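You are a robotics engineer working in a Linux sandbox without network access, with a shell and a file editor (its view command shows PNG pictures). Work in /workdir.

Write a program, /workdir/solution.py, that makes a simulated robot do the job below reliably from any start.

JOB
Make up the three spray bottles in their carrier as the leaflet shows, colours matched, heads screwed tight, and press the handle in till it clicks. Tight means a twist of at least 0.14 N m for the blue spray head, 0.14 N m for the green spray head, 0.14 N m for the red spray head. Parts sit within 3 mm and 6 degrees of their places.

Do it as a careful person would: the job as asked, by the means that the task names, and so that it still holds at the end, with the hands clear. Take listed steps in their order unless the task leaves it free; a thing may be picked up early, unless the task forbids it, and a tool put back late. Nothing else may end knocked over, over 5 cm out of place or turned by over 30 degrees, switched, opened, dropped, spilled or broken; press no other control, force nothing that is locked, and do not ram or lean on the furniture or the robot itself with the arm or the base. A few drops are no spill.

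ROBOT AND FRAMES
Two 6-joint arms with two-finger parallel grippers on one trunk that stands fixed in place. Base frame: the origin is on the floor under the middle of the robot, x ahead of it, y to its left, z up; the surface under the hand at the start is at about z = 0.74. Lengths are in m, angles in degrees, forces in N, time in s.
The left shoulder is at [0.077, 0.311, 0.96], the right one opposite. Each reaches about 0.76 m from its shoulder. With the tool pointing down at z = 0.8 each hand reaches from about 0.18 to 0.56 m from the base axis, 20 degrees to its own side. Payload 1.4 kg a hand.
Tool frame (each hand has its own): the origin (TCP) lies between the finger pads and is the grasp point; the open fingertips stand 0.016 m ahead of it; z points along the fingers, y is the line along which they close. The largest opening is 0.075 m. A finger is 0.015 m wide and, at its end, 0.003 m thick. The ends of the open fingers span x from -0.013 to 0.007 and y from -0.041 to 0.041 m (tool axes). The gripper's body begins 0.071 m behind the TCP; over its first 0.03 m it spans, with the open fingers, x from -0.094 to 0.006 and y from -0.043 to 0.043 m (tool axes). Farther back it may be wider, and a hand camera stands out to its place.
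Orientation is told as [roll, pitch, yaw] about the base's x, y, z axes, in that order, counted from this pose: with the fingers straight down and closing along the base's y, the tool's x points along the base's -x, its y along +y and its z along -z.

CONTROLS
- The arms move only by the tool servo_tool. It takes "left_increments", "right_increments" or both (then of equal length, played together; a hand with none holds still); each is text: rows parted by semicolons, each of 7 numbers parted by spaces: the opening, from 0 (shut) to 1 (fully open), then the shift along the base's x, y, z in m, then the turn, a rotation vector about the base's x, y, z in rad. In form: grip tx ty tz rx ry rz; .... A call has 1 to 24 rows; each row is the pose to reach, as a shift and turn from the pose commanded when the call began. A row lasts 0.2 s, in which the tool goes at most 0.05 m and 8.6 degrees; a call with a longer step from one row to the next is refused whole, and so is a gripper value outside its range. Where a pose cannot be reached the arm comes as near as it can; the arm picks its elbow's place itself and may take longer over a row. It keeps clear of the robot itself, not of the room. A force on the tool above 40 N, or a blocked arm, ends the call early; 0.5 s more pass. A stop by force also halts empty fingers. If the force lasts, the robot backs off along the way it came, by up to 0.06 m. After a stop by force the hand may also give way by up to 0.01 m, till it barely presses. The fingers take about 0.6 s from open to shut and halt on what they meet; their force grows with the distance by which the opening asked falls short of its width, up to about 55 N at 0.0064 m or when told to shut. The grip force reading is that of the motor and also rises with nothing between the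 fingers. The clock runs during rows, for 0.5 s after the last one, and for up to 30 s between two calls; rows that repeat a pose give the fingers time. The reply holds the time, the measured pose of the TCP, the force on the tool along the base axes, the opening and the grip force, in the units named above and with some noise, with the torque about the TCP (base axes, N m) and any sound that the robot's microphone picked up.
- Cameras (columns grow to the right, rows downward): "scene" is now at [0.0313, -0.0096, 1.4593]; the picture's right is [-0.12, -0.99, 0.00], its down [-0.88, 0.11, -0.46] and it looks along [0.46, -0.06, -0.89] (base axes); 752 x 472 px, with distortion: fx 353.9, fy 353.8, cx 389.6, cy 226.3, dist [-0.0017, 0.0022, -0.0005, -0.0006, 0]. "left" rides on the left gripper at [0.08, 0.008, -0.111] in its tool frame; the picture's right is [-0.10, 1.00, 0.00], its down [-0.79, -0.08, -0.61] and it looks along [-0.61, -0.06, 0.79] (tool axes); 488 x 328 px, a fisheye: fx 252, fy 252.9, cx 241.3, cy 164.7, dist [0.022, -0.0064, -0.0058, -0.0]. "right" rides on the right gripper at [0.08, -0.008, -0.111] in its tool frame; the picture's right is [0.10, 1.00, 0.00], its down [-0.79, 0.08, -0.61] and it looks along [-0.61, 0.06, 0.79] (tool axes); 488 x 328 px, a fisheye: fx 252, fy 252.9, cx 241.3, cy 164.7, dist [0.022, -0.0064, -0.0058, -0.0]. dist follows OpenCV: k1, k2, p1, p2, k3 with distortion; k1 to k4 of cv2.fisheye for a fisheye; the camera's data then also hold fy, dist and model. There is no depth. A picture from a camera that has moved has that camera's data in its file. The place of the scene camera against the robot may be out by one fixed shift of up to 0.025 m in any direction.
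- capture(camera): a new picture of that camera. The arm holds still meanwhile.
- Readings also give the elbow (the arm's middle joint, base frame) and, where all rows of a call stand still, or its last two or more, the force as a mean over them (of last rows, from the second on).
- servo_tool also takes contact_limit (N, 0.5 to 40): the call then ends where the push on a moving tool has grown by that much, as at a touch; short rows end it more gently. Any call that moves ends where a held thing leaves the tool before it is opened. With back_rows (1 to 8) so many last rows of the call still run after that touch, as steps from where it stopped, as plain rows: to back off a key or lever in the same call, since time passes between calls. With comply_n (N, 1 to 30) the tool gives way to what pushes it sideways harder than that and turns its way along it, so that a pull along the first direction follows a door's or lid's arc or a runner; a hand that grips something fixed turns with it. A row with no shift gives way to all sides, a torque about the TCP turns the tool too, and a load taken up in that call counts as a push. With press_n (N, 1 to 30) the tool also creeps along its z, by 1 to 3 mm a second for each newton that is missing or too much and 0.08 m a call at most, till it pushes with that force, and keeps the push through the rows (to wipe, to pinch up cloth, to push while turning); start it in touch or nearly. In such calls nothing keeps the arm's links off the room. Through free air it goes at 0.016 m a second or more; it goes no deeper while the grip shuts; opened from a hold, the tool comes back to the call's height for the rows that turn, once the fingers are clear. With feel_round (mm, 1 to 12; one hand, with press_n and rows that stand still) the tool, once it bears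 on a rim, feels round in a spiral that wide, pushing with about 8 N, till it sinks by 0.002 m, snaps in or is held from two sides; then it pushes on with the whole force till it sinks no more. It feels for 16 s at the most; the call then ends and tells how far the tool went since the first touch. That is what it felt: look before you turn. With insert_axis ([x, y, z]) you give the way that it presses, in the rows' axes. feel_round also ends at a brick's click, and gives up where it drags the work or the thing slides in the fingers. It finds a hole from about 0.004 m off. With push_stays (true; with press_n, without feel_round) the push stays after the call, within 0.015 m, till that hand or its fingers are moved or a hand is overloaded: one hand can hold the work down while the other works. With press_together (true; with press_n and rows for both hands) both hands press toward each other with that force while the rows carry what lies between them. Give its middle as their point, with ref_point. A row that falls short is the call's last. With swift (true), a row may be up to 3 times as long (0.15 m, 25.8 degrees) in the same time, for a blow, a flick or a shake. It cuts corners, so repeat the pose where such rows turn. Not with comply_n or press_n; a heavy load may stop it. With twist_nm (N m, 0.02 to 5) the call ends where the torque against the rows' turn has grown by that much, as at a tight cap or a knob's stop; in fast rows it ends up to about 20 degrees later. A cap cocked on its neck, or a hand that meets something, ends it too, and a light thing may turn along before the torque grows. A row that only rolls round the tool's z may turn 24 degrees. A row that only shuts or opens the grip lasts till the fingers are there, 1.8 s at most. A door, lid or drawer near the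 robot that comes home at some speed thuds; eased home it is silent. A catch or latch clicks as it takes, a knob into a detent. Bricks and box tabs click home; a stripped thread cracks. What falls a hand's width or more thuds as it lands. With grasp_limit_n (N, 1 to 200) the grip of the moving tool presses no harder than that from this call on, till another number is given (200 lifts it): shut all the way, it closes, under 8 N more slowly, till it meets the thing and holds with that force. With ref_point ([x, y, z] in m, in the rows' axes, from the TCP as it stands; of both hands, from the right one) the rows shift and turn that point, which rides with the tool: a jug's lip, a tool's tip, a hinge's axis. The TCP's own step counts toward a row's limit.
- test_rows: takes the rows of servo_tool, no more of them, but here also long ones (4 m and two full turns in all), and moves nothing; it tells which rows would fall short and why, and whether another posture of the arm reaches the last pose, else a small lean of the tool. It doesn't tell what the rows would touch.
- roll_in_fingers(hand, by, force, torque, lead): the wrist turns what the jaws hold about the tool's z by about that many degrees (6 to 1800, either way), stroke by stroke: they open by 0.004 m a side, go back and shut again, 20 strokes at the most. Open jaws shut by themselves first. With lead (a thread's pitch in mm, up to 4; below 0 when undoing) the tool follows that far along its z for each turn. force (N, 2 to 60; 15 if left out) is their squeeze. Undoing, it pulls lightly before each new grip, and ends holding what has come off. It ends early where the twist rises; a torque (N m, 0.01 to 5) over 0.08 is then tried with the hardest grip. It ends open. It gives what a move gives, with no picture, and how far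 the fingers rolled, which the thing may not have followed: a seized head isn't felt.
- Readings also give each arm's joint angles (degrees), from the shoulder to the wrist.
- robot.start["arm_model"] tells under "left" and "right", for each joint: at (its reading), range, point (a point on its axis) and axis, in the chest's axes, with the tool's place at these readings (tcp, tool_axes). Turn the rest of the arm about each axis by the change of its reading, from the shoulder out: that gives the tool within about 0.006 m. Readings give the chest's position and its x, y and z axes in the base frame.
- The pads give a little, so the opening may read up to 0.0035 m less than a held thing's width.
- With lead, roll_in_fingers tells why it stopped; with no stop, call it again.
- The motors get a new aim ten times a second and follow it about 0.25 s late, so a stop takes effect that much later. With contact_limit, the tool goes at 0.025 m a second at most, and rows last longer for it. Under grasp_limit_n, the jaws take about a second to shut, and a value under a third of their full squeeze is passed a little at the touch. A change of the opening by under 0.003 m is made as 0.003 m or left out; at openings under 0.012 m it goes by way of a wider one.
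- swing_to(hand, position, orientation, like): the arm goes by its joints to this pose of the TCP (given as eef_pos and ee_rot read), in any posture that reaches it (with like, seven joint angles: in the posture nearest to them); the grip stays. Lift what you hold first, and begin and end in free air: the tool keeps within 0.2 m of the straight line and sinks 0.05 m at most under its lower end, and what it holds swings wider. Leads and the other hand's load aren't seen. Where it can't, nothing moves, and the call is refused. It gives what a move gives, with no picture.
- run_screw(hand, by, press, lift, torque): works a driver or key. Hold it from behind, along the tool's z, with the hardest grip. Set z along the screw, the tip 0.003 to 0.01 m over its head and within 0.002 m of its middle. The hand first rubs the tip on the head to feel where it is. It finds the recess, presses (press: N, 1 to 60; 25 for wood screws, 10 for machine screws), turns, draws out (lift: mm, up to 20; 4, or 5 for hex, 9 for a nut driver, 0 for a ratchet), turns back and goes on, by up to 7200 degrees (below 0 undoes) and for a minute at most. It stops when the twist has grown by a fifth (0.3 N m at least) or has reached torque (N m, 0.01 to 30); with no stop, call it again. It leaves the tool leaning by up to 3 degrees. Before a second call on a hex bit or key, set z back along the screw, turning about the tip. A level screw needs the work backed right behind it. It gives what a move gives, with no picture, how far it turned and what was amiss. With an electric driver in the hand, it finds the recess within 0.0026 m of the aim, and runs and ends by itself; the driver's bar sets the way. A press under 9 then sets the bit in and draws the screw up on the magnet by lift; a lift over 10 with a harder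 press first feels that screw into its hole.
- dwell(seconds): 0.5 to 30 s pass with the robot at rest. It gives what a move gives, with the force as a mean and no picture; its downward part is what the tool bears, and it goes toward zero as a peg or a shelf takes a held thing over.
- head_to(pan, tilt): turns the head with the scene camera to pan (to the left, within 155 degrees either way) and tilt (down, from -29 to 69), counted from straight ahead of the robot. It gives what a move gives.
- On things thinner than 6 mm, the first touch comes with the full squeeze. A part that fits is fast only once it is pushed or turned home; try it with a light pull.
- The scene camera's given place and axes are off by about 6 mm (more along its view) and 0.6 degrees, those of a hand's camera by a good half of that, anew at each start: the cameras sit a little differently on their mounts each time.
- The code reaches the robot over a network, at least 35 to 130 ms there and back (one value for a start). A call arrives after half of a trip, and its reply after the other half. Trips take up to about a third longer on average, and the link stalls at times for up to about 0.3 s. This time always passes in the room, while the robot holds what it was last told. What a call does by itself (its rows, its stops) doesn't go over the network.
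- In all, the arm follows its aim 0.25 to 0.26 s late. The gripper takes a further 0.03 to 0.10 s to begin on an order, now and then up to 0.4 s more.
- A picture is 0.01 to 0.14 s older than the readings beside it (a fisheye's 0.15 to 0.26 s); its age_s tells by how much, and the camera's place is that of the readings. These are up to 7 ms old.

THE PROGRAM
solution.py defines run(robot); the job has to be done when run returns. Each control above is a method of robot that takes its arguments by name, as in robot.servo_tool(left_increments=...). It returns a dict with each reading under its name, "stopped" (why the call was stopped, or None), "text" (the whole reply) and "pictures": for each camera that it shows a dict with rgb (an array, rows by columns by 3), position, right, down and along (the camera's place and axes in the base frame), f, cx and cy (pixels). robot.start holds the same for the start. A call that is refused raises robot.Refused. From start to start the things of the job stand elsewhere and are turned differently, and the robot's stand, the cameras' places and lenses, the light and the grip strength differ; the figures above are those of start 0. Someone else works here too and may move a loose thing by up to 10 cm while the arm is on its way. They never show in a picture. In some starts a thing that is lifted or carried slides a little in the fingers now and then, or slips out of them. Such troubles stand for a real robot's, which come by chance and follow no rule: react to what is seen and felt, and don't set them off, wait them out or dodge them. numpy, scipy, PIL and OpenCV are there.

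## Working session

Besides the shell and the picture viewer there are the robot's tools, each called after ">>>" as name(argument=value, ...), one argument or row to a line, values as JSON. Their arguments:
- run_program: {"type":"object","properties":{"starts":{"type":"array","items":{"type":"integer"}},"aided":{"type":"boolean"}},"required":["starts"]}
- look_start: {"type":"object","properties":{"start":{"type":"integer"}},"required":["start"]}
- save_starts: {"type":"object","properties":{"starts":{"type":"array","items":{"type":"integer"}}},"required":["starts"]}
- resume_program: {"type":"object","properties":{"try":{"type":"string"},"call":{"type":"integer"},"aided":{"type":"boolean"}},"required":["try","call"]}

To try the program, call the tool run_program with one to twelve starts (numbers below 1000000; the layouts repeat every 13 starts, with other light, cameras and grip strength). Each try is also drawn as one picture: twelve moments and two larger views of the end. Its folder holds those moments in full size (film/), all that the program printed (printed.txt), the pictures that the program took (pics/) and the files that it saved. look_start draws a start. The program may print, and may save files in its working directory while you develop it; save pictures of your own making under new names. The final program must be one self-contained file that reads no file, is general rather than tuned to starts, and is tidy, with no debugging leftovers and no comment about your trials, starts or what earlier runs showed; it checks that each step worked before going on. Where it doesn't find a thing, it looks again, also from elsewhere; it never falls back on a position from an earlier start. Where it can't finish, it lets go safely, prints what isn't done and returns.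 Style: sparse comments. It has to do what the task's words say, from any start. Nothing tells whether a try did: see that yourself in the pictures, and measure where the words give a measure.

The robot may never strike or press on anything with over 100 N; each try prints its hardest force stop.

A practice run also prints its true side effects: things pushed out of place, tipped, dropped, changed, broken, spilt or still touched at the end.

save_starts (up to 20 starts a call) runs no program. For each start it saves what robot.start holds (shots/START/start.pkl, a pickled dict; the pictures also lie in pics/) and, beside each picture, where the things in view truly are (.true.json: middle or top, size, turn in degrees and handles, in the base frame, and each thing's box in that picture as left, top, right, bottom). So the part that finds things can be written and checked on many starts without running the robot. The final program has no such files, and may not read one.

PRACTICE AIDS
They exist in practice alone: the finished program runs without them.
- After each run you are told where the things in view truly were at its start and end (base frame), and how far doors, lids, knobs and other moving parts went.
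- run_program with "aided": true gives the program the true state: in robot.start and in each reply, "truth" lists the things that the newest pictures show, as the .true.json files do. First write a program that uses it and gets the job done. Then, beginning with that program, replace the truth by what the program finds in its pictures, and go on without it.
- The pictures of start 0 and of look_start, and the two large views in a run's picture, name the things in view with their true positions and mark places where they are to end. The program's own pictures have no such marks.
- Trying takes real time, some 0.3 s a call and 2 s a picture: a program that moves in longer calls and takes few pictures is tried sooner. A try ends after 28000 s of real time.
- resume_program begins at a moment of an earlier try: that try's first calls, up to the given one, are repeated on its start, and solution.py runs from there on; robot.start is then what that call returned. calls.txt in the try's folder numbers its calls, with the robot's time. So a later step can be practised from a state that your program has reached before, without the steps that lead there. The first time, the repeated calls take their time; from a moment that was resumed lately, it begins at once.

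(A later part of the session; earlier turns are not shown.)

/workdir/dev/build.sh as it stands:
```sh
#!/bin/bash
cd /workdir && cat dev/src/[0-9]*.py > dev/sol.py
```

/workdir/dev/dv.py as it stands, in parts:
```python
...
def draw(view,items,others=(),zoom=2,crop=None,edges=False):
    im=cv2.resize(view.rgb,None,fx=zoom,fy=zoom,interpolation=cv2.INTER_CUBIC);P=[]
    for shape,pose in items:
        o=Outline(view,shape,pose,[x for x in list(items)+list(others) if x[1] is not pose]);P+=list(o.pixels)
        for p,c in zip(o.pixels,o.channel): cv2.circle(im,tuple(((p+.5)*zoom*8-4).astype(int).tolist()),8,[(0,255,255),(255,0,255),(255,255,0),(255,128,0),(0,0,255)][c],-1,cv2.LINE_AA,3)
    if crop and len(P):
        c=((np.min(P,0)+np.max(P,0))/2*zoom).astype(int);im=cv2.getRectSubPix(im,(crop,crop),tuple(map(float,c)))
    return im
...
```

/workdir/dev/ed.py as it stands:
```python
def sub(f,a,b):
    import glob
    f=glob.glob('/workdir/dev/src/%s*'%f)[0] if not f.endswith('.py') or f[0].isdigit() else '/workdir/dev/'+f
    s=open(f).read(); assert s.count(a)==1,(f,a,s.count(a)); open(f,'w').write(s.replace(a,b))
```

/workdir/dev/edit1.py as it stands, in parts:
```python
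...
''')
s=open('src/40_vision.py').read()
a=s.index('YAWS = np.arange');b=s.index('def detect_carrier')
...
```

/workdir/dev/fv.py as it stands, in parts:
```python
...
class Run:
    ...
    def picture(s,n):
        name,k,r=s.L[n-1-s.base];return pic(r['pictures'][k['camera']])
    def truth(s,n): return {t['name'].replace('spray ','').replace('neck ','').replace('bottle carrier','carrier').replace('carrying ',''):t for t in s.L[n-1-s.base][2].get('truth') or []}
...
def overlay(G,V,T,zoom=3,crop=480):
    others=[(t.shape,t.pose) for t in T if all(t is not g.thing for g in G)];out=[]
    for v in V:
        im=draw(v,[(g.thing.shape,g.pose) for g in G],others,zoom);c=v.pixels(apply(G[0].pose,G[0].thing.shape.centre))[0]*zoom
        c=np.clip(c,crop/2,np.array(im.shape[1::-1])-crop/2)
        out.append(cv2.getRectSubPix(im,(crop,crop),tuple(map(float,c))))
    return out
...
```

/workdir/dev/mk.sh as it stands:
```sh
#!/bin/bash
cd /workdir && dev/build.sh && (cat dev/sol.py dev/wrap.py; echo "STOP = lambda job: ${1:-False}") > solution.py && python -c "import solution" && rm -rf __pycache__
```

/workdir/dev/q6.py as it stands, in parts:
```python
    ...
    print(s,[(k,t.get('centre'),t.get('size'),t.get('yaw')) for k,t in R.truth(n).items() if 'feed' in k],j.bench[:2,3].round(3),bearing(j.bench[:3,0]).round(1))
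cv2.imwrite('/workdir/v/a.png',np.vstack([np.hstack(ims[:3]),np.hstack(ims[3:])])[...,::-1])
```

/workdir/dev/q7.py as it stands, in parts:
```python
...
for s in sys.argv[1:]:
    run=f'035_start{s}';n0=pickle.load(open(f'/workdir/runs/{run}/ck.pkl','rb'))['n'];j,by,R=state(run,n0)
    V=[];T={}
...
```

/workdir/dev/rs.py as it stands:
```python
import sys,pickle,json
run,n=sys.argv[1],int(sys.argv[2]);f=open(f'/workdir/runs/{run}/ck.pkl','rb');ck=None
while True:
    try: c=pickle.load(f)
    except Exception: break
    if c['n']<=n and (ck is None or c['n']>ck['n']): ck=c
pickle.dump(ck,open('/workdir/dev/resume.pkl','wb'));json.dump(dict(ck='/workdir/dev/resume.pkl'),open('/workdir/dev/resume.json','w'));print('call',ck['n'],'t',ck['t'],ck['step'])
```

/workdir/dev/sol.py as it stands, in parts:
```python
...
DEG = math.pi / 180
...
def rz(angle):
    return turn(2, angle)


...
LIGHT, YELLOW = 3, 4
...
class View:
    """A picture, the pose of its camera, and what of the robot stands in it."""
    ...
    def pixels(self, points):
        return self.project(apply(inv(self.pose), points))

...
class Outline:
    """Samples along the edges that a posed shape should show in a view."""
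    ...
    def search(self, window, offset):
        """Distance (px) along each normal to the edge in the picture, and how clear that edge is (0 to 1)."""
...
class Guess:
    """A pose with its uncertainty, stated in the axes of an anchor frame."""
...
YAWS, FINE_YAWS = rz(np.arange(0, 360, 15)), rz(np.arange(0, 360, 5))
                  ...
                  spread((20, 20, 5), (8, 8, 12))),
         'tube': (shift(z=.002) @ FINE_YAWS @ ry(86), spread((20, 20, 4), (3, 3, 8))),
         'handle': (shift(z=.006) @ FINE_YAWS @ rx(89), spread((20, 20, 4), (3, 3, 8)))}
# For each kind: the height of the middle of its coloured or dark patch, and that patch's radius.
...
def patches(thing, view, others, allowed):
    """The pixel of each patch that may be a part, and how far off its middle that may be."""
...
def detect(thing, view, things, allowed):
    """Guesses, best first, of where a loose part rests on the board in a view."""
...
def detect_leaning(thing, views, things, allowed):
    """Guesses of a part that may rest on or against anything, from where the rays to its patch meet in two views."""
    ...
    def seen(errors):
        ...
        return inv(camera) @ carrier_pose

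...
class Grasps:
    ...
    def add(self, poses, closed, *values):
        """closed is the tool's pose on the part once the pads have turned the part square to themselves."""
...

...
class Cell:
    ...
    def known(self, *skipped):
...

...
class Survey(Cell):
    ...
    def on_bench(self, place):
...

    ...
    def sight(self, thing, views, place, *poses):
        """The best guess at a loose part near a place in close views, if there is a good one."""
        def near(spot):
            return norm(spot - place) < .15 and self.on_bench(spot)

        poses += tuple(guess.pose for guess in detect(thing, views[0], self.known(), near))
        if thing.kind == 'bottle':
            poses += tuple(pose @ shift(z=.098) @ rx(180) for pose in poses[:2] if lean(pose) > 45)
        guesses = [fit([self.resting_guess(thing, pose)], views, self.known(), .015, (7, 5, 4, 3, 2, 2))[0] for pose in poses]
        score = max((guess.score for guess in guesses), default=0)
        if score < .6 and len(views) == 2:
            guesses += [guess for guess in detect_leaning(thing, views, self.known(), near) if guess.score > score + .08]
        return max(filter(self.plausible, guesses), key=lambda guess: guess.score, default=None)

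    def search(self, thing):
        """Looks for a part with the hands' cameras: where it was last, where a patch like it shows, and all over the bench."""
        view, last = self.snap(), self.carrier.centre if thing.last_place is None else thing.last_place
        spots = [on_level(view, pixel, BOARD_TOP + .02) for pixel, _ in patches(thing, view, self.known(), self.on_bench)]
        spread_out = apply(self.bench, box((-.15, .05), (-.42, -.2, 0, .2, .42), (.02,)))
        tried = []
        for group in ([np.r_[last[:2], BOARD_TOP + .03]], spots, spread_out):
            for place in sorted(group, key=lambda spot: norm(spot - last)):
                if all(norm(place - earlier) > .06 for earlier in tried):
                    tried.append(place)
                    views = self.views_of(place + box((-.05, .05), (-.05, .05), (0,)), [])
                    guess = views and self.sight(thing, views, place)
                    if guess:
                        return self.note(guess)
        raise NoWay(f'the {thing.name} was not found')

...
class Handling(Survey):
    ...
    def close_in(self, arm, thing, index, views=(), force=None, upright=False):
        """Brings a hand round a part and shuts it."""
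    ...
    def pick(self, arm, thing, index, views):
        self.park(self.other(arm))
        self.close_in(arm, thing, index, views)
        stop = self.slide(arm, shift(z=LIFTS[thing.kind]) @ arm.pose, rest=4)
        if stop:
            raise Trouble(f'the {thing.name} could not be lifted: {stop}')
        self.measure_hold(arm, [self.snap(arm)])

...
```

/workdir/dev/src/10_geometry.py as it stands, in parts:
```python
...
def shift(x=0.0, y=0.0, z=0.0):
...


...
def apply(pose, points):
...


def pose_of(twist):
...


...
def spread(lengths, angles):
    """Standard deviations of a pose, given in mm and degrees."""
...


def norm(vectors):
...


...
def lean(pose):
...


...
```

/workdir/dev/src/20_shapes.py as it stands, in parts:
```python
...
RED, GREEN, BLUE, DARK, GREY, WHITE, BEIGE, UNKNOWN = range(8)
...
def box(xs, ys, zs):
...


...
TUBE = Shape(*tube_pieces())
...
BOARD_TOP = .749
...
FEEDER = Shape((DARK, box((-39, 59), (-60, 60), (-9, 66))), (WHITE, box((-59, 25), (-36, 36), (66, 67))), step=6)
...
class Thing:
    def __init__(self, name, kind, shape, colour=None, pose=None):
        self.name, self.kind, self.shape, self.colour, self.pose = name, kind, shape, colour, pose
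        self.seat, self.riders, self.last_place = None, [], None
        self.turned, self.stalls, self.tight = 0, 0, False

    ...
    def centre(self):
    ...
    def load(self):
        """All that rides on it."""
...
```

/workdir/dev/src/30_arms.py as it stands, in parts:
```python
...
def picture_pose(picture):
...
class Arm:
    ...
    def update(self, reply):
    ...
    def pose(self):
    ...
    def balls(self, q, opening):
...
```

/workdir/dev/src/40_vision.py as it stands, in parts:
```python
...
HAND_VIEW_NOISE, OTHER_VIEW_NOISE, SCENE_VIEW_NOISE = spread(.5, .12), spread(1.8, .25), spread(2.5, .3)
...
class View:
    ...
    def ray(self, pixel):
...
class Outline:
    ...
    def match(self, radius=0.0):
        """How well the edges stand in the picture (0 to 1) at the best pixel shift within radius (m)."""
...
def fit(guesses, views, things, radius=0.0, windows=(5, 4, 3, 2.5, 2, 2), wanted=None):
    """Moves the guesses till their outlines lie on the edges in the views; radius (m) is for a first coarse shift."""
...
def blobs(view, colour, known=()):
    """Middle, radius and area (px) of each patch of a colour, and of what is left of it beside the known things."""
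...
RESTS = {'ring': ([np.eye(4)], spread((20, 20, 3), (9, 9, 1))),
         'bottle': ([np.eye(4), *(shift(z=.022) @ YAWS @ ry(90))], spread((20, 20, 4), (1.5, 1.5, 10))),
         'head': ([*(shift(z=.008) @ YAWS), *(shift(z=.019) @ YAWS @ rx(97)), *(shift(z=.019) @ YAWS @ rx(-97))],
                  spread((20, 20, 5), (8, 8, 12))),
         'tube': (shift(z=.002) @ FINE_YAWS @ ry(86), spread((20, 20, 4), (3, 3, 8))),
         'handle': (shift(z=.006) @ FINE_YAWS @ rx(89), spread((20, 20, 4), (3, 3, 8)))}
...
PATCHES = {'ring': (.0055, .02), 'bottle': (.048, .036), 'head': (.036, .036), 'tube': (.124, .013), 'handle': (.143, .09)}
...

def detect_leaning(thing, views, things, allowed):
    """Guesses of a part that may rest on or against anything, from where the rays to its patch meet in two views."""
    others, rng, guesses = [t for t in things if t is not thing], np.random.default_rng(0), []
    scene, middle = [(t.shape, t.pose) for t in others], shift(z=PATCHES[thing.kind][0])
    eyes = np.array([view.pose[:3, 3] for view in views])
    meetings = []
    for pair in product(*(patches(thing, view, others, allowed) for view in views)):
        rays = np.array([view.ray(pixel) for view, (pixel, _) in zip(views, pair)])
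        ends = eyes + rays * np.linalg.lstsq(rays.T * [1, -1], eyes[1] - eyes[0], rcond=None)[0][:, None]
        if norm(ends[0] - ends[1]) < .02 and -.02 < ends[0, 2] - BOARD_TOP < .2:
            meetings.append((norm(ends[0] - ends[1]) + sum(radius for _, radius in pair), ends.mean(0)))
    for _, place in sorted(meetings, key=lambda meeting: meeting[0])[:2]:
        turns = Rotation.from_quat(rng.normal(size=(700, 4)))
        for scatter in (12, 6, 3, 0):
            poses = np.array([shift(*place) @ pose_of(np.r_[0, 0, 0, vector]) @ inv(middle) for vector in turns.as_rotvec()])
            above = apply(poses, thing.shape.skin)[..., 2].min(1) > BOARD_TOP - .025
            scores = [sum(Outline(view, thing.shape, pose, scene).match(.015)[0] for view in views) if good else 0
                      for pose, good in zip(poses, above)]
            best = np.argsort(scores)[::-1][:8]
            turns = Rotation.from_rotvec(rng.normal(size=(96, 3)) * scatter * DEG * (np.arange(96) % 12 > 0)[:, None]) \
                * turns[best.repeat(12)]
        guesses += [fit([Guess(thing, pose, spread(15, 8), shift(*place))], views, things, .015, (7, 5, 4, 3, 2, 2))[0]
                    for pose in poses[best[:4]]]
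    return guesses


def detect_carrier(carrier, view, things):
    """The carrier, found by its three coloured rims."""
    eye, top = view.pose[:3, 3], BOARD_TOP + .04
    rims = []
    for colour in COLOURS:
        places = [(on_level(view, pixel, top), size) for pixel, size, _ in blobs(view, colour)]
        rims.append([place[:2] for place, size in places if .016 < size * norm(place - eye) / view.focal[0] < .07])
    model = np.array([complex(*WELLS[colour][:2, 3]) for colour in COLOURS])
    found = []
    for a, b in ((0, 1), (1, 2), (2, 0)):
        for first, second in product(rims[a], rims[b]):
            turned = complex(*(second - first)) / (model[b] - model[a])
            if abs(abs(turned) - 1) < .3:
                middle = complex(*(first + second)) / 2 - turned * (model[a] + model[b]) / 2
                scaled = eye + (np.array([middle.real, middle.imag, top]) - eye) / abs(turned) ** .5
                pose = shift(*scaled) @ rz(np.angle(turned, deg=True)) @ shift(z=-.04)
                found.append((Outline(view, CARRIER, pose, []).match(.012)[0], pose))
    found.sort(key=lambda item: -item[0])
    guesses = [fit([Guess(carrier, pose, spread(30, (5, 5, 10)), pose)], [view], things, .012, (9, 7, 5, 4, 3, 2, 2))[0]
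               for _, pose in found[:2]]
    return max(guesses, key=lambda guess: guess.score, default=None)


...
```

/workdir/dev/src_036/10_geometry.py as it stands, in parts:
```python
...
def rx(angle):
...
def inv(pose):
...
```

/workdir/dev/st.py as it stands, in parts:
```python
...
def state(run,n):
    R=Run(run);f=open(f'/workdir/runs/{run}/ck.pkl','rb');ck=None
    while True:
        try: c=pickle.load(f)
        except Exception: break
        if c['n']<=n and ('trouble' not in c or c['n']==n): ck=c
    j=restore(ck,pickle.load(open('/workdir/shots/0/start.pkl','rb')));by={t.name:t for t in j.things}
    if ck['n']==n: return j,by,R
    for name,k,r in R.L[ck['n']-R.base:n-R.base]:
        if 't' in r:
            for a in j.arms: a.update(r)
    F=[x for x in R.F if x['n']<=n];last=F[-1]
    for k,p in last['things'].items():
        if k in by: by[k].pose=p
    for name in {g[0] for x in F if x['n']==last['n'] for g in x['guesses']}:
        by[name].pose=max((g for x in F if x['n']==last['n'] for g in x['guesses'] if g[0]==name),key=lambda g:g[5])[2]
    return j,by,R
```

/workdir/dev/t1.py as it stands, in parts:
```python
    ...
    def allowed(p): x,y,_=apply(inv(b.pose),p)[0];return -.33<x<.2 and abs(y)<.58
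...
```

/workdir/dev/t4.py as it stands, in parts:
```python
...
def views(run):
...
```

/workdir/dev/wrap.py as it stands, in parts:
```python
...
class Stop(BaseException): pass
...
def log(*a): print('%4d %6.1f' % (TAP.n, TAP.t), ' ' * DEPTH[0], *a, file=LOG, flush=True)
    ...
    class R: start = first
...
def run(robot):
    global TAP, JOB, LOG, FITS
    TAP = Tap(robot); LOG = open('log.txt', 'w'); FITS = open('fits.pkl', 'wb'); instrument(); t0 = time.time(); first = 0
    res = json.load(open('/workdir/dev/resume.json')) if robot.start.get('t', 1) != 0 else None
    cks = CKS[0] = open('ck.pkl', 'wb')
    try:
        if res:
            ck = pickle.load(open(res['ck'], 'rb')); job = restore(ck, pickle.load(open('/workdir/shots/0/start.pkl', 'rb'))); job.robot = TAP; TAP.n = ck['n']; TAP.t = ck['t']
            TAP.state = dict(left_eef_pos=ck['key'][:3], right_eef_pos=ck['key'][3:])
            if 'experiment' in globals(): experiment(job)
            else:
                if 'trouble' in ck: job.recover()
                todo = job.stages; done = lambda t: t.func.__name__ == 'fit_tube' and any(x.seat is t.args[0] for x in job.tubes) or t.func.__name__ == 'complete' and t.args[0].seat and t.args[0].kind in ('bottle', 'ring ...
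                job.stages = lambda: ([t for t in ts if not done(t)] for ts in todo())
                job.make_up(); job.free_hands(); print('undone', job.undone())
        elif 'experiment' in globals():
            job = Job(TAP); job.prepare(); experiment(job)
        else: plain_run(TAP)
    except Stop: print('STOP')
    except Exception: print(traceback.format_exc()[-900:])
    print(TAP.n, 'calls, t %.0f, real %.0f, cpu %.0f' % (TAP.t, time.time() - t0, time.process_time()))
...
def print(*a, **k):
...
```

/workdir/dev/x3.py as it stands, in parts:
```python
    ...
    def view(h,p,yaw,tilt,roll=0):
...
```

```bash
cd /workdir/dev; mkdir -p resume; python - <<'E'
from ed import sub
s=open('rs.py').read()
s=s[:s.index("pickle.dump(ck")]+"pickle.dump(ck,open(f'/workdir/dev/resume/{run}_{ck[\"n\"]}.pkl','wb'));print(run,'call',ck['n'],'t',ck['t'],ck['step'])\n"
open('rs.py','w').write(s)
sub('wrap.py',"res = json.load(open('/workdir/dev/resume.json')) if robot.start.get('t', 1) != 0 else None","res = robot.start.get('t', 1) != 0")
sub('wrap.py',"ck = pickle.load(open(res['ck'], 'rb'));","ck = min((pickle.load(open(f, 'rb')) for f in glob.glob('/workdir/dev/resume/*.pkl')), key=lambda c: abs(c['t'] - robot.start.get('t', c['t'])) + 1e3 * norm(np.array(c['key']) - (robot.start['left_eef_pos'] + robot.start['right_eef_pos']))); log('resume', ck['n'], ck['t'], robot.start.get('t'));")
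E
cat > t8.py <<'E'
from st import *
ims=[]
for s in (19,4,7,10,16,25,9,5,11,17,20,22):
    run=f'035_start{s}';n0=pickle.load(open(f'/workdir/runs/{run}/ck.pkl','rb'))['n'];j,by,R=state(run,n0)
    n=max(i+1 for i,(name,k,r) in enumerate(R.L[:n0]) if name=='capture' and k['camera']=='scene')
    p=R.picture(n);v=View(p,j.scene_error@picture_pose(p),SCENE_VIEW_NOISE,np.vstack([a.balls(a.q,.075) for a in j.arms]))
    g=fit([Guess(j.feeder,j.feeder.pose,spread((40,40,1),(.1,.1,3)))],[v],j.known(),.08)[0]
    im=draw(v,[(FEEDER,g.pose)],[],2);c=v.pixels(j.feeder.centre[None])[0]*2
    ims.append(cv2.getRectSubPix(im,(240,220),tuple(map(float,c))))
    print(s,'%.2f'%g.score,(inv(j.bench)@g.pose)[:2,3],'dark patches',len(list(patches(j.tubes[0],v,j.known(),j.on_bench))),len(list(patches(j.handle,v,j.known(),j.on_bench))),'own',len(list(patches(j.tubes[0],v,j.known(*j.tubes),j.on_bench))),len(list(patches(j.handle,v,j.known(j.handle),j.on_bench))))
cv2.imwrite('/workdir/v/a.png',np.vstack([np.hstack(ims[:6]),np.hstack(ims[6:])])[...,::-1])
E
OMP_NUM_THREADS=1 python t8.py 2>&1 | cut -c1-200
```

```text
19 0.73 [0.005 0.501] dark patches 16 5 own 18 6
4 0.72 [0.047 0.491] dark patches 18 3 own 19 4
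7 0.71 [0.068 0.506] dark patches 16 5 own 18 6
10 0.73 [0.019 0.49 ] dark patches 13 4 own 15 5
16 0.84 [0.066 0.485] dark patches 13 6 own 15 7
25 0.89 [0.064 0.482] dark patches 17 6 own 19 7
9 0.74 [0.069 0.486] dark patches 13 8 own 14 9
5 0.75 [0.052 0.486] dark patches 16 5 own 18 6
11 0.84 [0.063 0.484] dark patches 15 7 own 17 8
17 0.74 [0.042 0.485] dark patches 13 3 own 14 4
20 0.74 [0.063 0.498] dark patches 19 3 own 21 4
22 0.74 [0.064 0.484] dark patches 16 4 own 17 5
```

View /workdir/v/a.png

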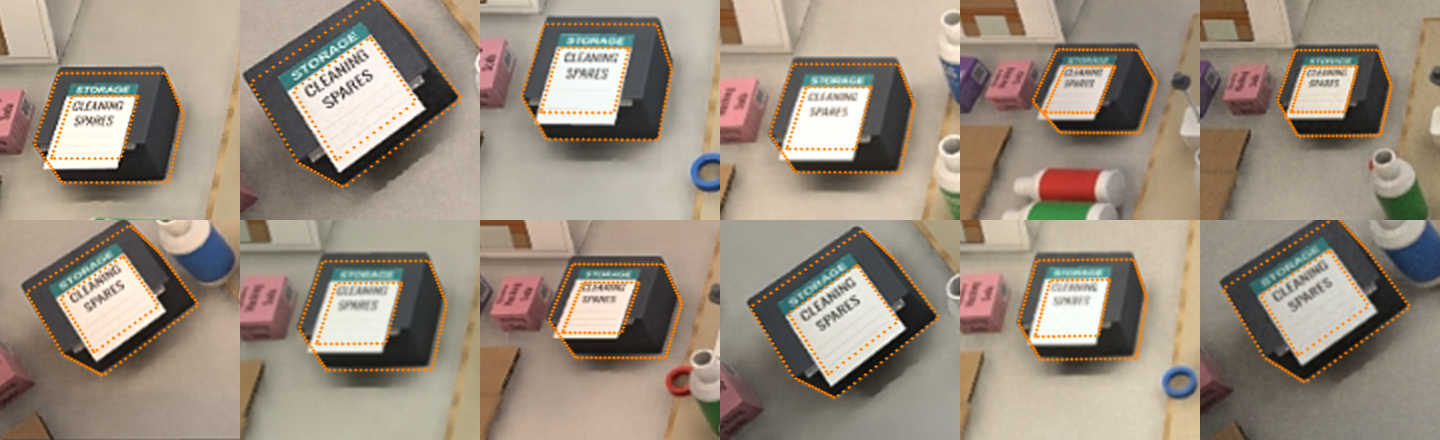

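```bash
cd /workdir/dev; python - <<'E'
from ed import sub
sub('20',"box((-39, 59), (-60, 60), (-9, 66))), (WHITE, box((-59, 25), (-36, 36), (66, 67)))","box((-39, 69), (-60, 60), (-9, 66))), (WHITE, box((-66, 25), (-38, 38), (66, 67)))")
E
./build.sh; sed -n '/left the tool/,$p' ../runs/035_start5/log.txt | head -12 | cut -c1-120; cat > t9.py <<'E'
from st import *
j,by,R=state('035_start5',345)
ns=[i+1 for i,(name,k,r) in enumerate(R.L) if name=='capture' and k['camera']=='scene'];n=ns[-1];print(n)
for name,k,r in R.L[:n]:
    if 't' in r:
        for a in j.arms: a.update(r)
p=R.picture(n);v=View(p,j.scene_error@picture_pose(p),SCENE_VIEW_NOISE,np.vstack([a.balls(a.q,.075) for a in j.arms]))
t=by['dip tube 3'];t.pose=None
for a in j.arms: a.held=None
t0=time.time();G=detect(t,v,j.known(),j.on_bench);print([(round(g.score,2),int(g.support),apply(g.pose,TUBE.centre)[0]) for g in G],time.time()-t0)
im=draw(v,[(TUBE,G[0].pose)],[],2)
m=cv2.resize(((v.soft[LIGHT]<-210)&(v.robot>8)).astype(np.uint8),None,fx=2,fy=2,interpolation=cv2.INTER_NEAREST)
im[m>0]=im[m>0]//2+np.array([110,0,110],np.uint8)
for px,r in patches(t,v,j.known(),j.on_bench): cv2.circle(im,tuple((px*2).astype(int).tolist()),12,(0,255,0),1)
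cv2.imwrite('/workdir/v/a.png',im[100:700,100:1400,::-1])
E
OMP_NUM_THREADS=1 python t9.py 2>&1 | cut -c1-300
```

```text
 345  661.8    !! servo_tool {'stopped': 'stopped in row 9 (left hand): the held thing left the tool; the commanded pose
 345  661.8   PRINT Trying again: the left arm stopped on its way: stopped in row 9 (left hand): the held thing left the
 345  661.8   ===== recover
 345  661.8   recover
 347  662.9    refresh
 349  666.9   ===== advance dip tube 3 green bottle
 349  666.9   refresh
 350  666.9   locate dip tube 3
 350  666.9    search dip tube 3
 352  670.7     look L [-10.   8.  11.]
 352  670.7  free_hands
 352  670.7   ===== recover
356
[(np.float64(0.99), 47, array([0.402, 0.08 , 0.756])), (np.float64(0.73), 40, array([ 0.566, -0.614,  0.757])), (np.float64(0.73), 39, array([ 0.566, -0.613,  0.757]))] 1.0899205207824707
```

View /workdir/v/a.png

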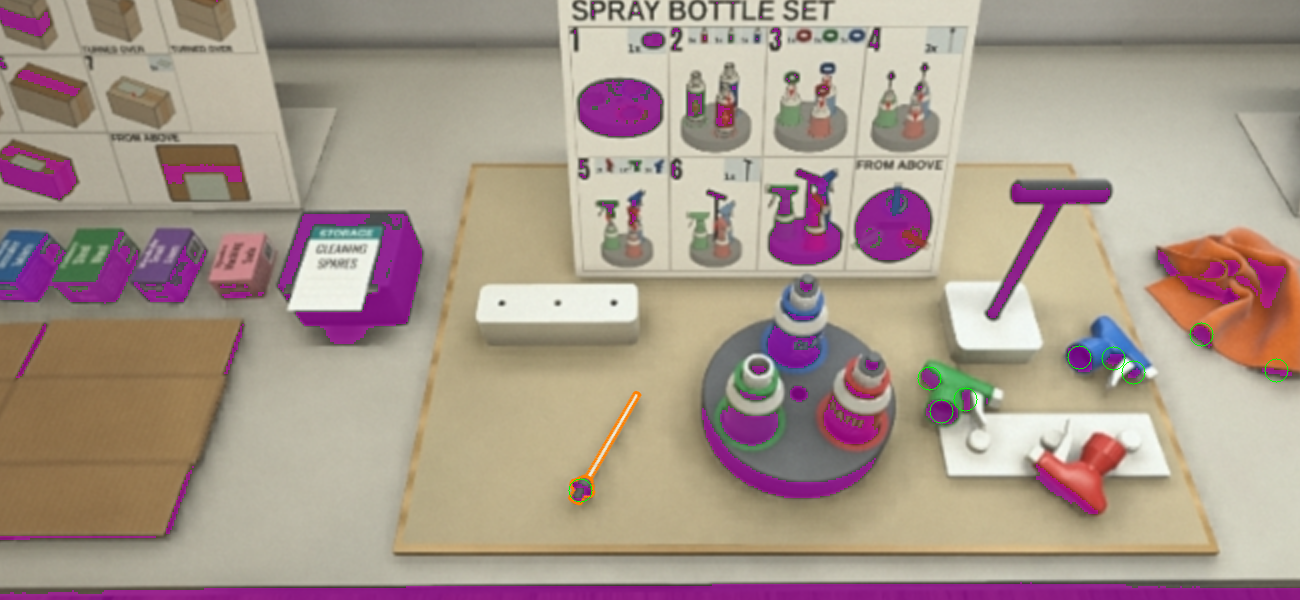

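```bash
cd /workdir/dev; python - <<'E'
from ed import sub
sub('40',"""    mask = (view.soft[LIGHT] < -210) & (view.robot > 8) if colour == DARK else view.soft[colour] > 50
""","""    if colour == DARK:
        mask = (view.soft[LIGHT] < -160) & (view.soft[:LIGHT].max(0) < 60) & (view.soft[YELLOW] < 150) & (view.robot > 8)
    else:
        mask = view.soft[colour] > 50
""")
E
./build.sh; sed -i 's/m=cv2.resize(((v.soft\[LIGHT\]<-210)/m=cv2.resize(((v.soft[LIGHT]<-160)\&(v.soft[:3].max(0)<60)\&(v.soft[YELLOW]<150)/' t9.py; OMP_NUM_THREADS=1 python t9.py 2>&1 | cut -c1-300; OMP_NUM_THREADS=1 python t8.py | cut -c1-60 | tr '\n' ';'
cat > t10.py <<'E'
from st import *
for run in sys.argv[1:]:
    R=Run(run);seen=set();out=[]
    for f in R.F:
        if f['who']!='locate' or len(f['views'])!=2: continue
        key=f['n']
        if key in seen: continue
        seen.add(key);name=f['guesses'][0][0]
        best=max((x for x in R.F if x['n']==f['n'] and x['guesses'][0][0]==name),key=lambda x:x['guesses'][0][5])
        G,V,T=R.load(best);t=G[0].thing;c=apply(G[0].pose,t.shape.centre)[0];t0=time.time()
        gs=detect_leaning(t,V,T,lambda p:norm(p-c)<.2)
        g=max(gs,key=lambda g:g.score,default=None)
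        if g is None: out.append(f'{t.kind[:2]} NONE');continue
        d=norm(apply(g.pose,t.shape.centre)[0]-c)*1e3;ang=math.degrees(math.acos(np.clip(g.pose[:3,2]@G[0].pose[:3,2],-1,1)))
        out.append(f'{t.kind[:2]} {G[0].score:.2f}/{g.score:.2f} {d:.0f}mm {ang:.0f}d {time.time()-t0:.0f}s')
    print(run,' | '.join(out))
E
OMP_NUM_THREADS=1 python t10.py 035_start20 035_start19 2>&1 | cut -c1-900
```

```text
356
[(np.float64(0.99), 47, array([0.402, 0.08 , 0.756])), (np.float64(0.99), 47, array([0.402, 0.08 , 0.756])), (np.float64(0.67), 37, array([ 0.651, -0.623,  0.755]))] 0.7802808284759521
19 0.91 [0.011 0.508] dark patches 14 6 own 16 7;4 0.94 [0.048 0.489] dark patches 11 0 own 12 1;7 0.92 [0.068 0.505] dark patches 12 3 own 14 4;10 0.91 [0.022 0.494] dark patches 7 4 own 7 5;16 0.91 [0.072 0.492] dark patches 6 5 own 9 6;25 0.93 [0.07  0.488] dark patches 6 2 own 8 3;9 0.94 [0.07  0.485] dark patches 1 1 own 2 2;5 0.91 [0.058 0.492] dark patches 11 3 own 11 4;11 0.91 [0.071 0.492] dark patches 6 3 own 8 4;17 0.95 [0.045 0.487] dark patches 9 1 own 10 2;20 0.90 [0.067 0.502] dark patches 10 5 own 12 6;22 0.95 [0.066 0.484] dark patches 4 2 own 5 3;035_start20 bo 0.81/0.81 30mm 180d 2s | bo 0.82/0.82 0mm 0d 2s | bo 0.70/0.70 0mm 0d 6s | bo NONE | ri 0.99/0.99 0mm 0d 3s | ri 0.91/0.93 0mm 1d 2s | ri 0.88/0.89 0mm 180d 2s | tu NONE | tu NONE | tu NONE | he 0.89/0.65 21mm 1d 3s | he 0.91/0.91 0mm 0d 3s | he 0.94/0.94 0mm 0d 2s | ha NONE
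035_start19 bo NONE | bo 0.79/0.80 0mm 0d 2s | bo 0.79/0.78 0mm 0d 2s | bo 0.79/0.78 0mm 0d 2s | bo 0.81/0.81 0mm 0d 2s | bo 0.58/0.58 0mm 0d 3s | bo 0.70/0.70 0mm 0d 6s | ri 0.93/0.95 0mm 180d 2s | ri 0.88/0.90 0mm 0d 3s | ri 0.99/0.99 0mm 0d 3s | tu NONE | tu NONE | tu NONE | he 0.83/0.56 21mm 3d 3s | he 0.92/0.56 21mm 1d 3s | he 0.86/0.86 0mm 0d 3s | ha NONE
```

```bash
cd /workdir/dev; cat > t11.py <<'E'
from st import *
R=Run('035_start20');f0=next(f for f in R.F if f['who']=='locate');name=f0['guesses'][0][0]
fs=[x for x in R.F if x['n']==f0['n'] and x['guesses'][0][0]==name];print([round(x['guesses'][0][5],2) for x in fs],R.truth(f0['n'])[name])
best=max(fs,key=lambda x:x['guesses'][0][5]);G,V,T=R.load(best);t=G[0].thing
g2=fit([Guess(t,G[0].pose@shift(z=.1026)@rx(180),RESTS['bottle'][1],shift(*apply(G[0].pose,t.shape.centre)[0]))],V,T,.015,(7,5,4,3,2,2))
print(g2[0].score,G[0].score)
cv2.imwrite('/workdir/v/a.png',np.hstack(overlay(G,V,T,2,340)+overlay(g2,V,T,2,340))[...,::-1])
E
OMP_NUM_THREADS=1 python t11.py 2>&1 | cut -c1-400
```

```text
[np.float64(0.79), np.float64(0.79), np.float64(0.8), np.float64(0.79), np.float64(0.81), np.float64(0.8)] {'name': 'green spray bottle', 'centre': [0.361, 0.259, 0.766], 'size': [0.052, 0.052, 0.133], 'yaw': -177.0, 'tilt': 90, 'foot_top_z': [0.73, 0.802]}
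0.7934563597483519 0.8075517462240004
```

View /workdir/v/a.png

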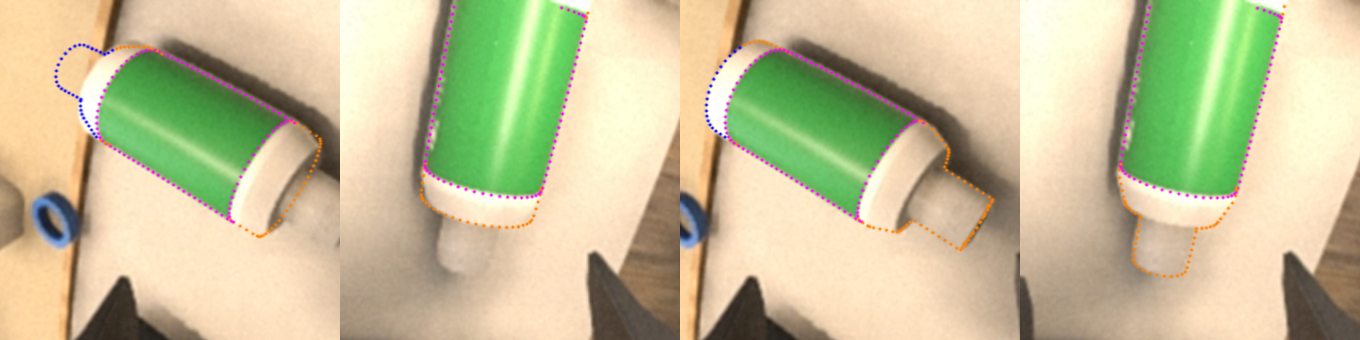

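```bash
cd /workdir/dev; cat > t12.py <<'E'
from st import *
FL=shift(z=.1026)@rx(180)
def stat(t,pose,V,T):
    a=np.zeros(3);W=1e-9
    for v in V:
        o=Outline(v,t.shape,pose,[(x.shape,x.pose) for x in T if x is not t])
        z=apply(inv(pose),o.points)[:,2];k=(z>.095)|(z<.008)
        if k.sum()<4: continue
        d,c=o.search(3,np.zeros(2));w=o.weight*k;near=np.exp(-(d/1.3)**2)
        a+=[(w*c*near).sum(),(w*np.minimum(1,c*3)*near).sum(),(w*near).sum()];W+=w.sum()
    return a/W
for run in sys.argv[1:]:
    R=Run(run);seen=set();out=[]
    for f in R.F:
        name=f['guesses'][0][0]
        if f['who'] not in('locate','measure_hold') or 'bottle' not in name or (f['n'],name) in seen: continue
        seen.add((f['n'],name))
        best=max((x for x in R.F if x['n']==f['n'] and x['guesses'][0][0]==name),key=lambda x:x['guesses'][0][5])
        G,V,T=R.load(best);t=G[0].thing;tr=next((R.truth(c)[name] for c,*_ in best['views'] if name in R.truth(c)),None)
        if tr is None or tr['tilt']<30: continue
        gs=[fit([Guess(t,p,spread(4,4),shift(*apply(p,t.shape.centre)[0]))],V,T,.008,(5,4,3,2,2))[0] for p in (G[0].pose,G[0].pose@FL)]
        gs.sort(key=lambda g:norm(apply(g.pose,t.shape.centre)[0]-tr['centre']))
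        d=[stat(t,g.pose,V,T) for g in gs]
        out.append('%s%d %+.2f %s'%(f['who'][0],len(V),gs[0].score-gs[1].score,np.round((d[0]-d[1])*100).astype(int)))
    print(run,' | '.join(out))
E
OMP_NUM_THREADS=1 python t12.py 035_start{7,16,19,20} 032_start{3,6,7} 2>&1 | cut -c1-700
```

```text
035_start7 l2 -0.00 [28 33 25] | m1 +0.05 [15 16  0] | m2 +0.11 [19 16 14] | m1 +0.08 [55 51 48]
035_start16 l2 +0.08 [45 46 32] | l2 +0.05 [32 37 41] | m1 +0.03 [76 75 72] | m2 +0.01 [28 29 25] | m1 +0.07 [14 14 14] | l2 +0.13 [44 46 34] | m1 +0.08 [22 23 13]
035_start19 l2 +0.05 [30 37 35] | l2 +0.09 [55 56 42] | l2 +0.09 [55 52 33] | l2 +0.09 [52 49 32] | l2 +0.03 [31 28 22] | m1 +0.03 [-13   1  -3] | m2 +0.08 [25 28 16] | m1 +0.05 [68 69 65]
035_start20 l2 -0.01 [23 25 21] | l2 +0.06 [18 24 21] | m1 +0.01 [14  9 -6] | m2 +0.13 [39 43 39] | m1 +0.09 [60 59 53]
032_start3 l2 +0.10 [37 36 25] | l2 +0.11 [34 37 27] | m1 +0.04 [83 82 67] | m2 +0.01 [28 28 24] | m1 +0.07 [29 30 27] | l2 +0.07 [30 41 33] | m1 +0.05 [73 70 66] | m2 +0.03 [ 3  0 -1] | m1 +0.12 [23 19 18]
032_start6 l2 +0.08 [38 48 37] | m1 +0.07 [27 26 13]
032_start7 l2 +0.01 [29 32 22] | m1 +0.03 [10  4 -4] | m2 +0.11 [20 15 11] | m1 +0.03 [42 41 41]
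```

```bash
cd /workdir/dev; cat > edit3.py <<'E'
from ed import sub
s=open('src/40_vision.py').read()
a=s.index('def detect_leaning(');b=s.index('def detect_carrier(')
s=s[:a]+'''def detect_leaning(thing, views, things, allowed):
    """Guesses of a part that may rest on or against anything, from where the rays to its patch meet in two views."""
    others, rng, meetings, guesses = [t for t in things if t is not thing], np.random.default_rng(0), [], []
    scene, (height, radius) = [(t.shape, t.pose) for t in others], PATCHES[thing.kind]
    eyes = np.array([view.pose[:3, 3] for view in views])
    sights = [[(view.ray(pixel), size / view.focal[0]) for pixel, size, _ in blobs(view, thing.colour, others)] for view in views]
    for pair in product(*sights):
        rays, sizes = map(np.array, zip(*pair))
        depths = np.linalg.lstsq(rays.T * [1, -1], eyes[1] - eyes[0], rcond=None)[0]
        ends = eyes + rays * depths[:, None]
        gap, misfit = norm(ends[0] - ends[1]), abs(sizes * depths / radius - 1).max()
        if gap < .007 + radius / 4 and misfit < .8 and -.02 < ends[0, 2] - BOARD_TOP < .2 and allowed(ends[0]):
            meetings.append((gap / radius + misfit, shift(*ends.mean(0))))
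    for _, place in sorted(meetings, key=lambda meeting: meeting[0])[:3]:
        turns = Rotation.from_quat(rng.normal(size=(700, 4))).as_rotvec()
        poses = np.array([place @ pose_of(np.r_[0, 0, 0, vector]) for vector in turns])
        for scatter in (12, 6, 3, 0):
            tried = poses @ shift(z=-height)
            tried = tried[apply(tried, thing.shape.skin)[..., 2].min(1) > BOARD_TOP - .025]
            scores = [sum(Outline(view, thing.shape, pose, scene).match(.015)[0] for view in views) for pose in tried]
            best = tried[np.argsort(scores)[::-1][:6]]
            nudges = [pose_of(np.r_[0, 0, 0, rng.normal(size=3) * scatter * DEG * (i > 1)]) @ rz(180 * i) for i in range(18)]
            poses = (best[:, None] @ shift(z=height) @ np.array(nudges)).reshape(-1, 4, 4)
        guesses += [fit([Guess(thing, pose, spread(15, 8), place)], views, things, .015, (7, 5, 4, 3, 2, 2))[0] for pose in best[:4]]
    return guesses


def right_way_round(guess, views, things):
    """Of a guess at a bottle and the same one end for end, the one whose faint white ends show better."""
    def ends_shown(guess):
        shown = total = 1e-9
        for view in views:
            outline = Outline(view, guess.thing.shape, guess.pose, [(t.shape, t.pose) for t in things if t is not guess.thing])
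            weight = outline.weight * (abs(apply(inv(guess.pose), outline.points)[:, 2] - .0513) > .0435)
            if weight.any():
                distance, clear = outline.search(3, np.zeros(2))
                shown += weight @ (np.minimum(1, 3 * clear) * np.exp(-(distance / 1.3) ** 2))
                total += weight.sum()
        return shown / (total + 1)

    twin = Guess(guess.thing, guess.pose @ shift(z=.1026) @ rx(180), spread(4, 4), guess.pose @ shift(z=.0513))
    return max(guess, fit([twin], views, things, .008)[0], key=ends_shown)


'''+s[b:]
open('src/40_vision.py','w').write(s)
sub('70','''        if thing.kind == 'bottle':
            poses += tuple(pose @ shift(z=.098) @ rx(180) for pose in poses[:2] if lean(pose) > 45)
''','')
sub('70','''        return max(filter(self.plausible, guesses), key=lambda guess: guess.score, default=None)
''','''        best = max(filter(self.plausible, guesses), key=lambda guess: guess.score, default=None)
        return right_way_round(best, views, self.known()) if best and thing.kind == 'bottle' and lean(best.pose) > 30 else best
''')
sub('70','''            return norm(spot - place) < .15 and self.on_bench(spot)''','''            return norm((spot - place)[:2]) < .15 and self.on_bench(spot)''')
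sub('70','''                    guess = views and self.sight(thing, views, place)
''','''                    guess = views and self.sight(thing, views, place, *thing.rested[-1:])
''')
sub('20',"self.seat, self.riders, self.last_place = None, [], None\n","self.seat, self.riders = None, []\n        self.rested, self.last_place = [], None  # the poses from which it was taken, and where it was lost\n")
sub('80','''        self.close_in(arm, thing, index, views)
        stop = self.slide''','''        self.close_in(arm, thing, index, views)
        thing.rested.append(thing.pose)
        stop = self.slide''')
E
python edit3.py; ./build.sh; OMP_NUM_THREADS=1 python t10.py 035_start20 035_start19 2>&1 | cut -c1-900
```

```text
035_start20 bo 0.81/0.80 30mm 180d 2s | bo 0.82/0.82 0mm 0d 2s | bo 0.70/0.71 0mm 0d 10s | bo 0.57/0.25 191mm 35d 4s | ri 0.99/0.99 0mm 0d 6s | ri 0.91/0.94 0mm 1d 3s | ri 0.88/0.89 0mm 0d 3s | tu 0.87/0.44 97mm 113d 8s | tu 0.70/0.69 0mm 0d 9s | tu 0.88/0.88 0mm 0d 8s | he 0.89/0.89 0mm 0d 3s | he 0.91/0.92 0mm 0d 12s | he 0.94/0.94 0mm 0d 3s | ha 0.93/0.41 27mm 14d 6s
035_start19 bo NONE | bo 0.79/0.80 0mm 0d 2s | bo 0.79/0.78 0mm 0d 2s | bo 0.79/0.78 0mm 0d 2s | bo 0.81/0.81 0mm 0d 2s | bo 0.58/0.58 0mm 0d 3s | bo 0.70/0.70 0mm 0d 11s | ri 0.93/0.93 0mm 0d 2s | ri 0.88/0.90 0mm 0d 2s | ri 0.99/0.99 0mm 0d 3s | tu 0.80/0.49 121mm 151d 7s | tu 0.85/0.52 188mm 103d 8s | tu 0.87/0.57 124mm 35d 9s | he 0.83/0.83 0mm 0d 3s | he 0.92/0.56 4mm 5d 2s | he 0.86/0.86 0mm 0d 9s | ha 0.84/0.34 132mm 107d 6s
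```

```bash
cd /workdir/dev; cat > t13.py <<'E'
from st import *
ims=[]
for run in sys.argv[1:]:
    R=Run(run);seen=set()
    for f in R.F:
        name=f['guesses'][0][0]
        if f['who']!='locate' or len(f['views'])!=2 or f['n'] in seen: continue
        seen.add(f['n'])
        if 'tube' not in name and 'handle' not in name: continue
        G,V,T=R.load(f);t=G[0].thing;P=(G[0].pose@shift(z=PATCHES[t.kind][0]))[:3,3];o=[]
        for v in V:
            px=v.pixels(P[None])[0];B=blobs(v,DARK,[x for x in T if x is not t]);b=min(B,key=lambda b:norm(b[0]-px));m=norm(P-v.pose[:3,3])/v.focal[0]
            o.append('%d blobs, off %.0fmm size %.0f'%(len(B),norm(b[0]-px)*m*1e3,b[1]*m*1e3))
            im=v.rgb.copy();mask=(v.soft[LIGHT]<-160)&(v.soft[:LIGHT].max(0)<60)&(v.soft[YELLOW]<150)&(v.robot>8);im[mask]=im[mask]//2+np.array([110,0,110],np.uint8)
            ims.append(cv2.getRectSubPix(im,(180,180),tuple(map(float,px))))
        print(run,name,o)
cv2.imwrite('/workdir/v/a.png',np.vstack([np.hstack(ims[:8]),np.hstack(ims[8:16])])[...,::-1])
E
OMP_NUM_THREADS=1 python t13.py 035_start20 035_start19 2>&1 | cut -c1-200
```

```text
035_start20 dip tube 1 ['22 blobs, off 14mm size 23', '17 blobs, off 2mm size 9']
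035_start20 dip tube 2 ['21 blobs, off 4mm size 12', '22 blobs, off 6mm size 9']
035_start20 dip tube 3 ['16 blobs, off 0mm size 12', '16 blobs, off 5mm size 12']
035_start20 handle ['13 blobs, off 31mm size 59', '26 blobs, off 20mm size 68']
035_start19 dip tube 1 ['39 blobs, off 18mm size 31', '21 blobs, off 1mm size 11']
035_start19 dip tube 2 ['29 blobs, off 3mm size 22', '26 blobs, off 1mm size 11']
035_start19 dip tube 3 ['17 blobs, off 12mm size 24', '24 blobs, off 1mm size 16']
035_start19 handle ['33 blobs, off 15mm size 4', '25 blobs, off 15mm size 2']
```

View /workdir/v/a.png

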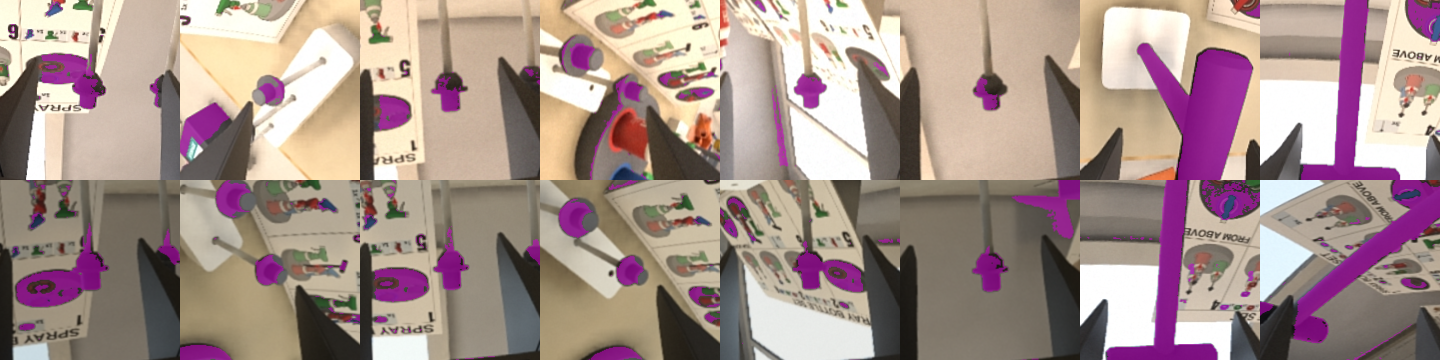

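```bash
cd /workdir/dev; python - <<'E'
from ed import sub
sub('40',"""            scores = [sum(Outline(view, thing.shape, pose, scene).match(.015)[0] for view in views) for pose in tried]""","""            scores = [sum(Outline(view, thing.shape, pose, scene).match(min(.02, radius / 2))[0] for view in views) for pose in tried]""")
sub('70',"if guess.score > score + .08]","if guess.score > max(.58, score + .08)]")
sub('40',"spread((20, 20, 4), (3, 3, 8))),\n         'handle': (shift(z=.006) @ FINE_YAWS @ rx(89), spread((20, 20, 4), (3, 3, 8)))}","spread((20, 20, 6), (5, 5, 8))),\n         'handle': (shift(z=.006) @ FINE_YAWS @ rx(89), spread((20, 20, 6), (5, 5, 8)))}")
E
./mk.sh; python rs.py 035_start9 440; python rs.py 035_start25 470
```

```text
035_start9 call 440 t 833.2 advance
035_start25 call 470 t 877.7 advance
```

>>> resume_program(
  try="035_start9",
  call=440,
  aided=true,
)

```text
start 9: the program ran to its end; ended at 2125 s after 589 calls; force stops 0; side effects: none; picture: runs/036_start9/film.png
truly, at the start (base frame, m): bottle carrier middle [0.546, -0.034, 0.769], turned -45.0 degrees; blue spray bottle middle [0.38, 0.344, 0.815], turned -130.0 degrees; blue neck ring middle [0.269, 0.133, 0.754], turned -173.0 degrees; dip tube middle [0.405, 0.263, 0.822], turned -45.0 degrees; green spray bottle middle [0.293, 0.235, 0.815], turned -149.0 degrees; green neck ring middle [0.391, 0.018, 0.754], turned 12.0 degrees; dip tube middle [0.447, 0.22, 0.822], turned -45.0 degrees; red spray bottle middle [0.374, 0.125, 0.815], turned 87.0 degrees; red neck ring middle [0.43, 0.079, 0.754], turned 52.0 degrees; dip tube middle [0.489, 0.178, 0.822], turned -45.0 degrees; green spray head middle [0.573, -0.239, 0.763], turned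 117.0 degrees; red spray head middle [0.69, -0.25, 0.791], turned 45.0 degrees; carrying handle middle [0.776, -0.115, 0.864], turned -45.0 degrees; tube stand middle [0.447, 0.221, 0.771], turned -45.0 degrees; storage label middle [0.313, 0.419, 0.815], turned -45.0 degrees; label feeder middle [0.331, 0.437, 0.777], turned -45.0 degrees
truly, at the end (base frame, m): bottle carrier middle [0.431, 0.015, 0.769], turned -42.0 degrees; blue spray bottle middle [0.47, 0.059, 0.82], turned 117.0 degrees; blue neck ring middle [0.469, 0.058, 0.864], turned 17.0 degrees; green spray bottle middle [0.375, 0.027, 0.82], turned 31.0 degrees; green neck ring middle [0.375, 0.026, 0.864], turned -40.0 degrees; red spray bottle middle [0.45, -0.041, 0.82], turned -40.0 degrees; red neck ring middle [0.45, -0.041, 0.864], turned -18.0 degrees; blue spray head middle [0.477, 0.067, 0.905], turned -131.0 degrees; green spray head middle [0.365, 0.029, 0.905], turned -11.0 degrees; red spray head middle [0.454, -0.051, 0.905], turned 108.0 degrees; carrying handle middle [0.431, 0.015, 0.87], turned -42.0 degrees; storage label middle [0.313, 0.419, 0.815], turned -45.0 degrees; washing soda box middle [0.249, 0.553, 0.758], turned 48.0 degrees; label feeder middle [0.331, 0.437, 0.777], turned -45.0 degrees; brown carton right top flap middle [0.13, 0.512, 0.744], turned to -0.0 degrees (shut 90.0, open 0.0); brown carton back top flap middle [0.108, 0.539, 0.751], turned to 0.0 degrees (shut 90.0, open 0.0)
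truly, parts that move: brown carton right top flap turns from 90 (shut) to 0 (open) degrees: -0 at the start, -0 to -0 on the way, -0 at the end; brown carton back top flap turns from 90 (shut) to 0 (open) degrees: 0 at the start, 0 to 0 on the way, 0 at the end
Trying again: the blue head is out of reach.
Left for later: the blue head is out of reach.
Trying again: the right arm stopped on its way: stopped in row 17 (right hand): the held thing left the tool; the commanded pose is now the measured one.
undone []
1029 calls, t 2125, real 1951, cpu 75
```

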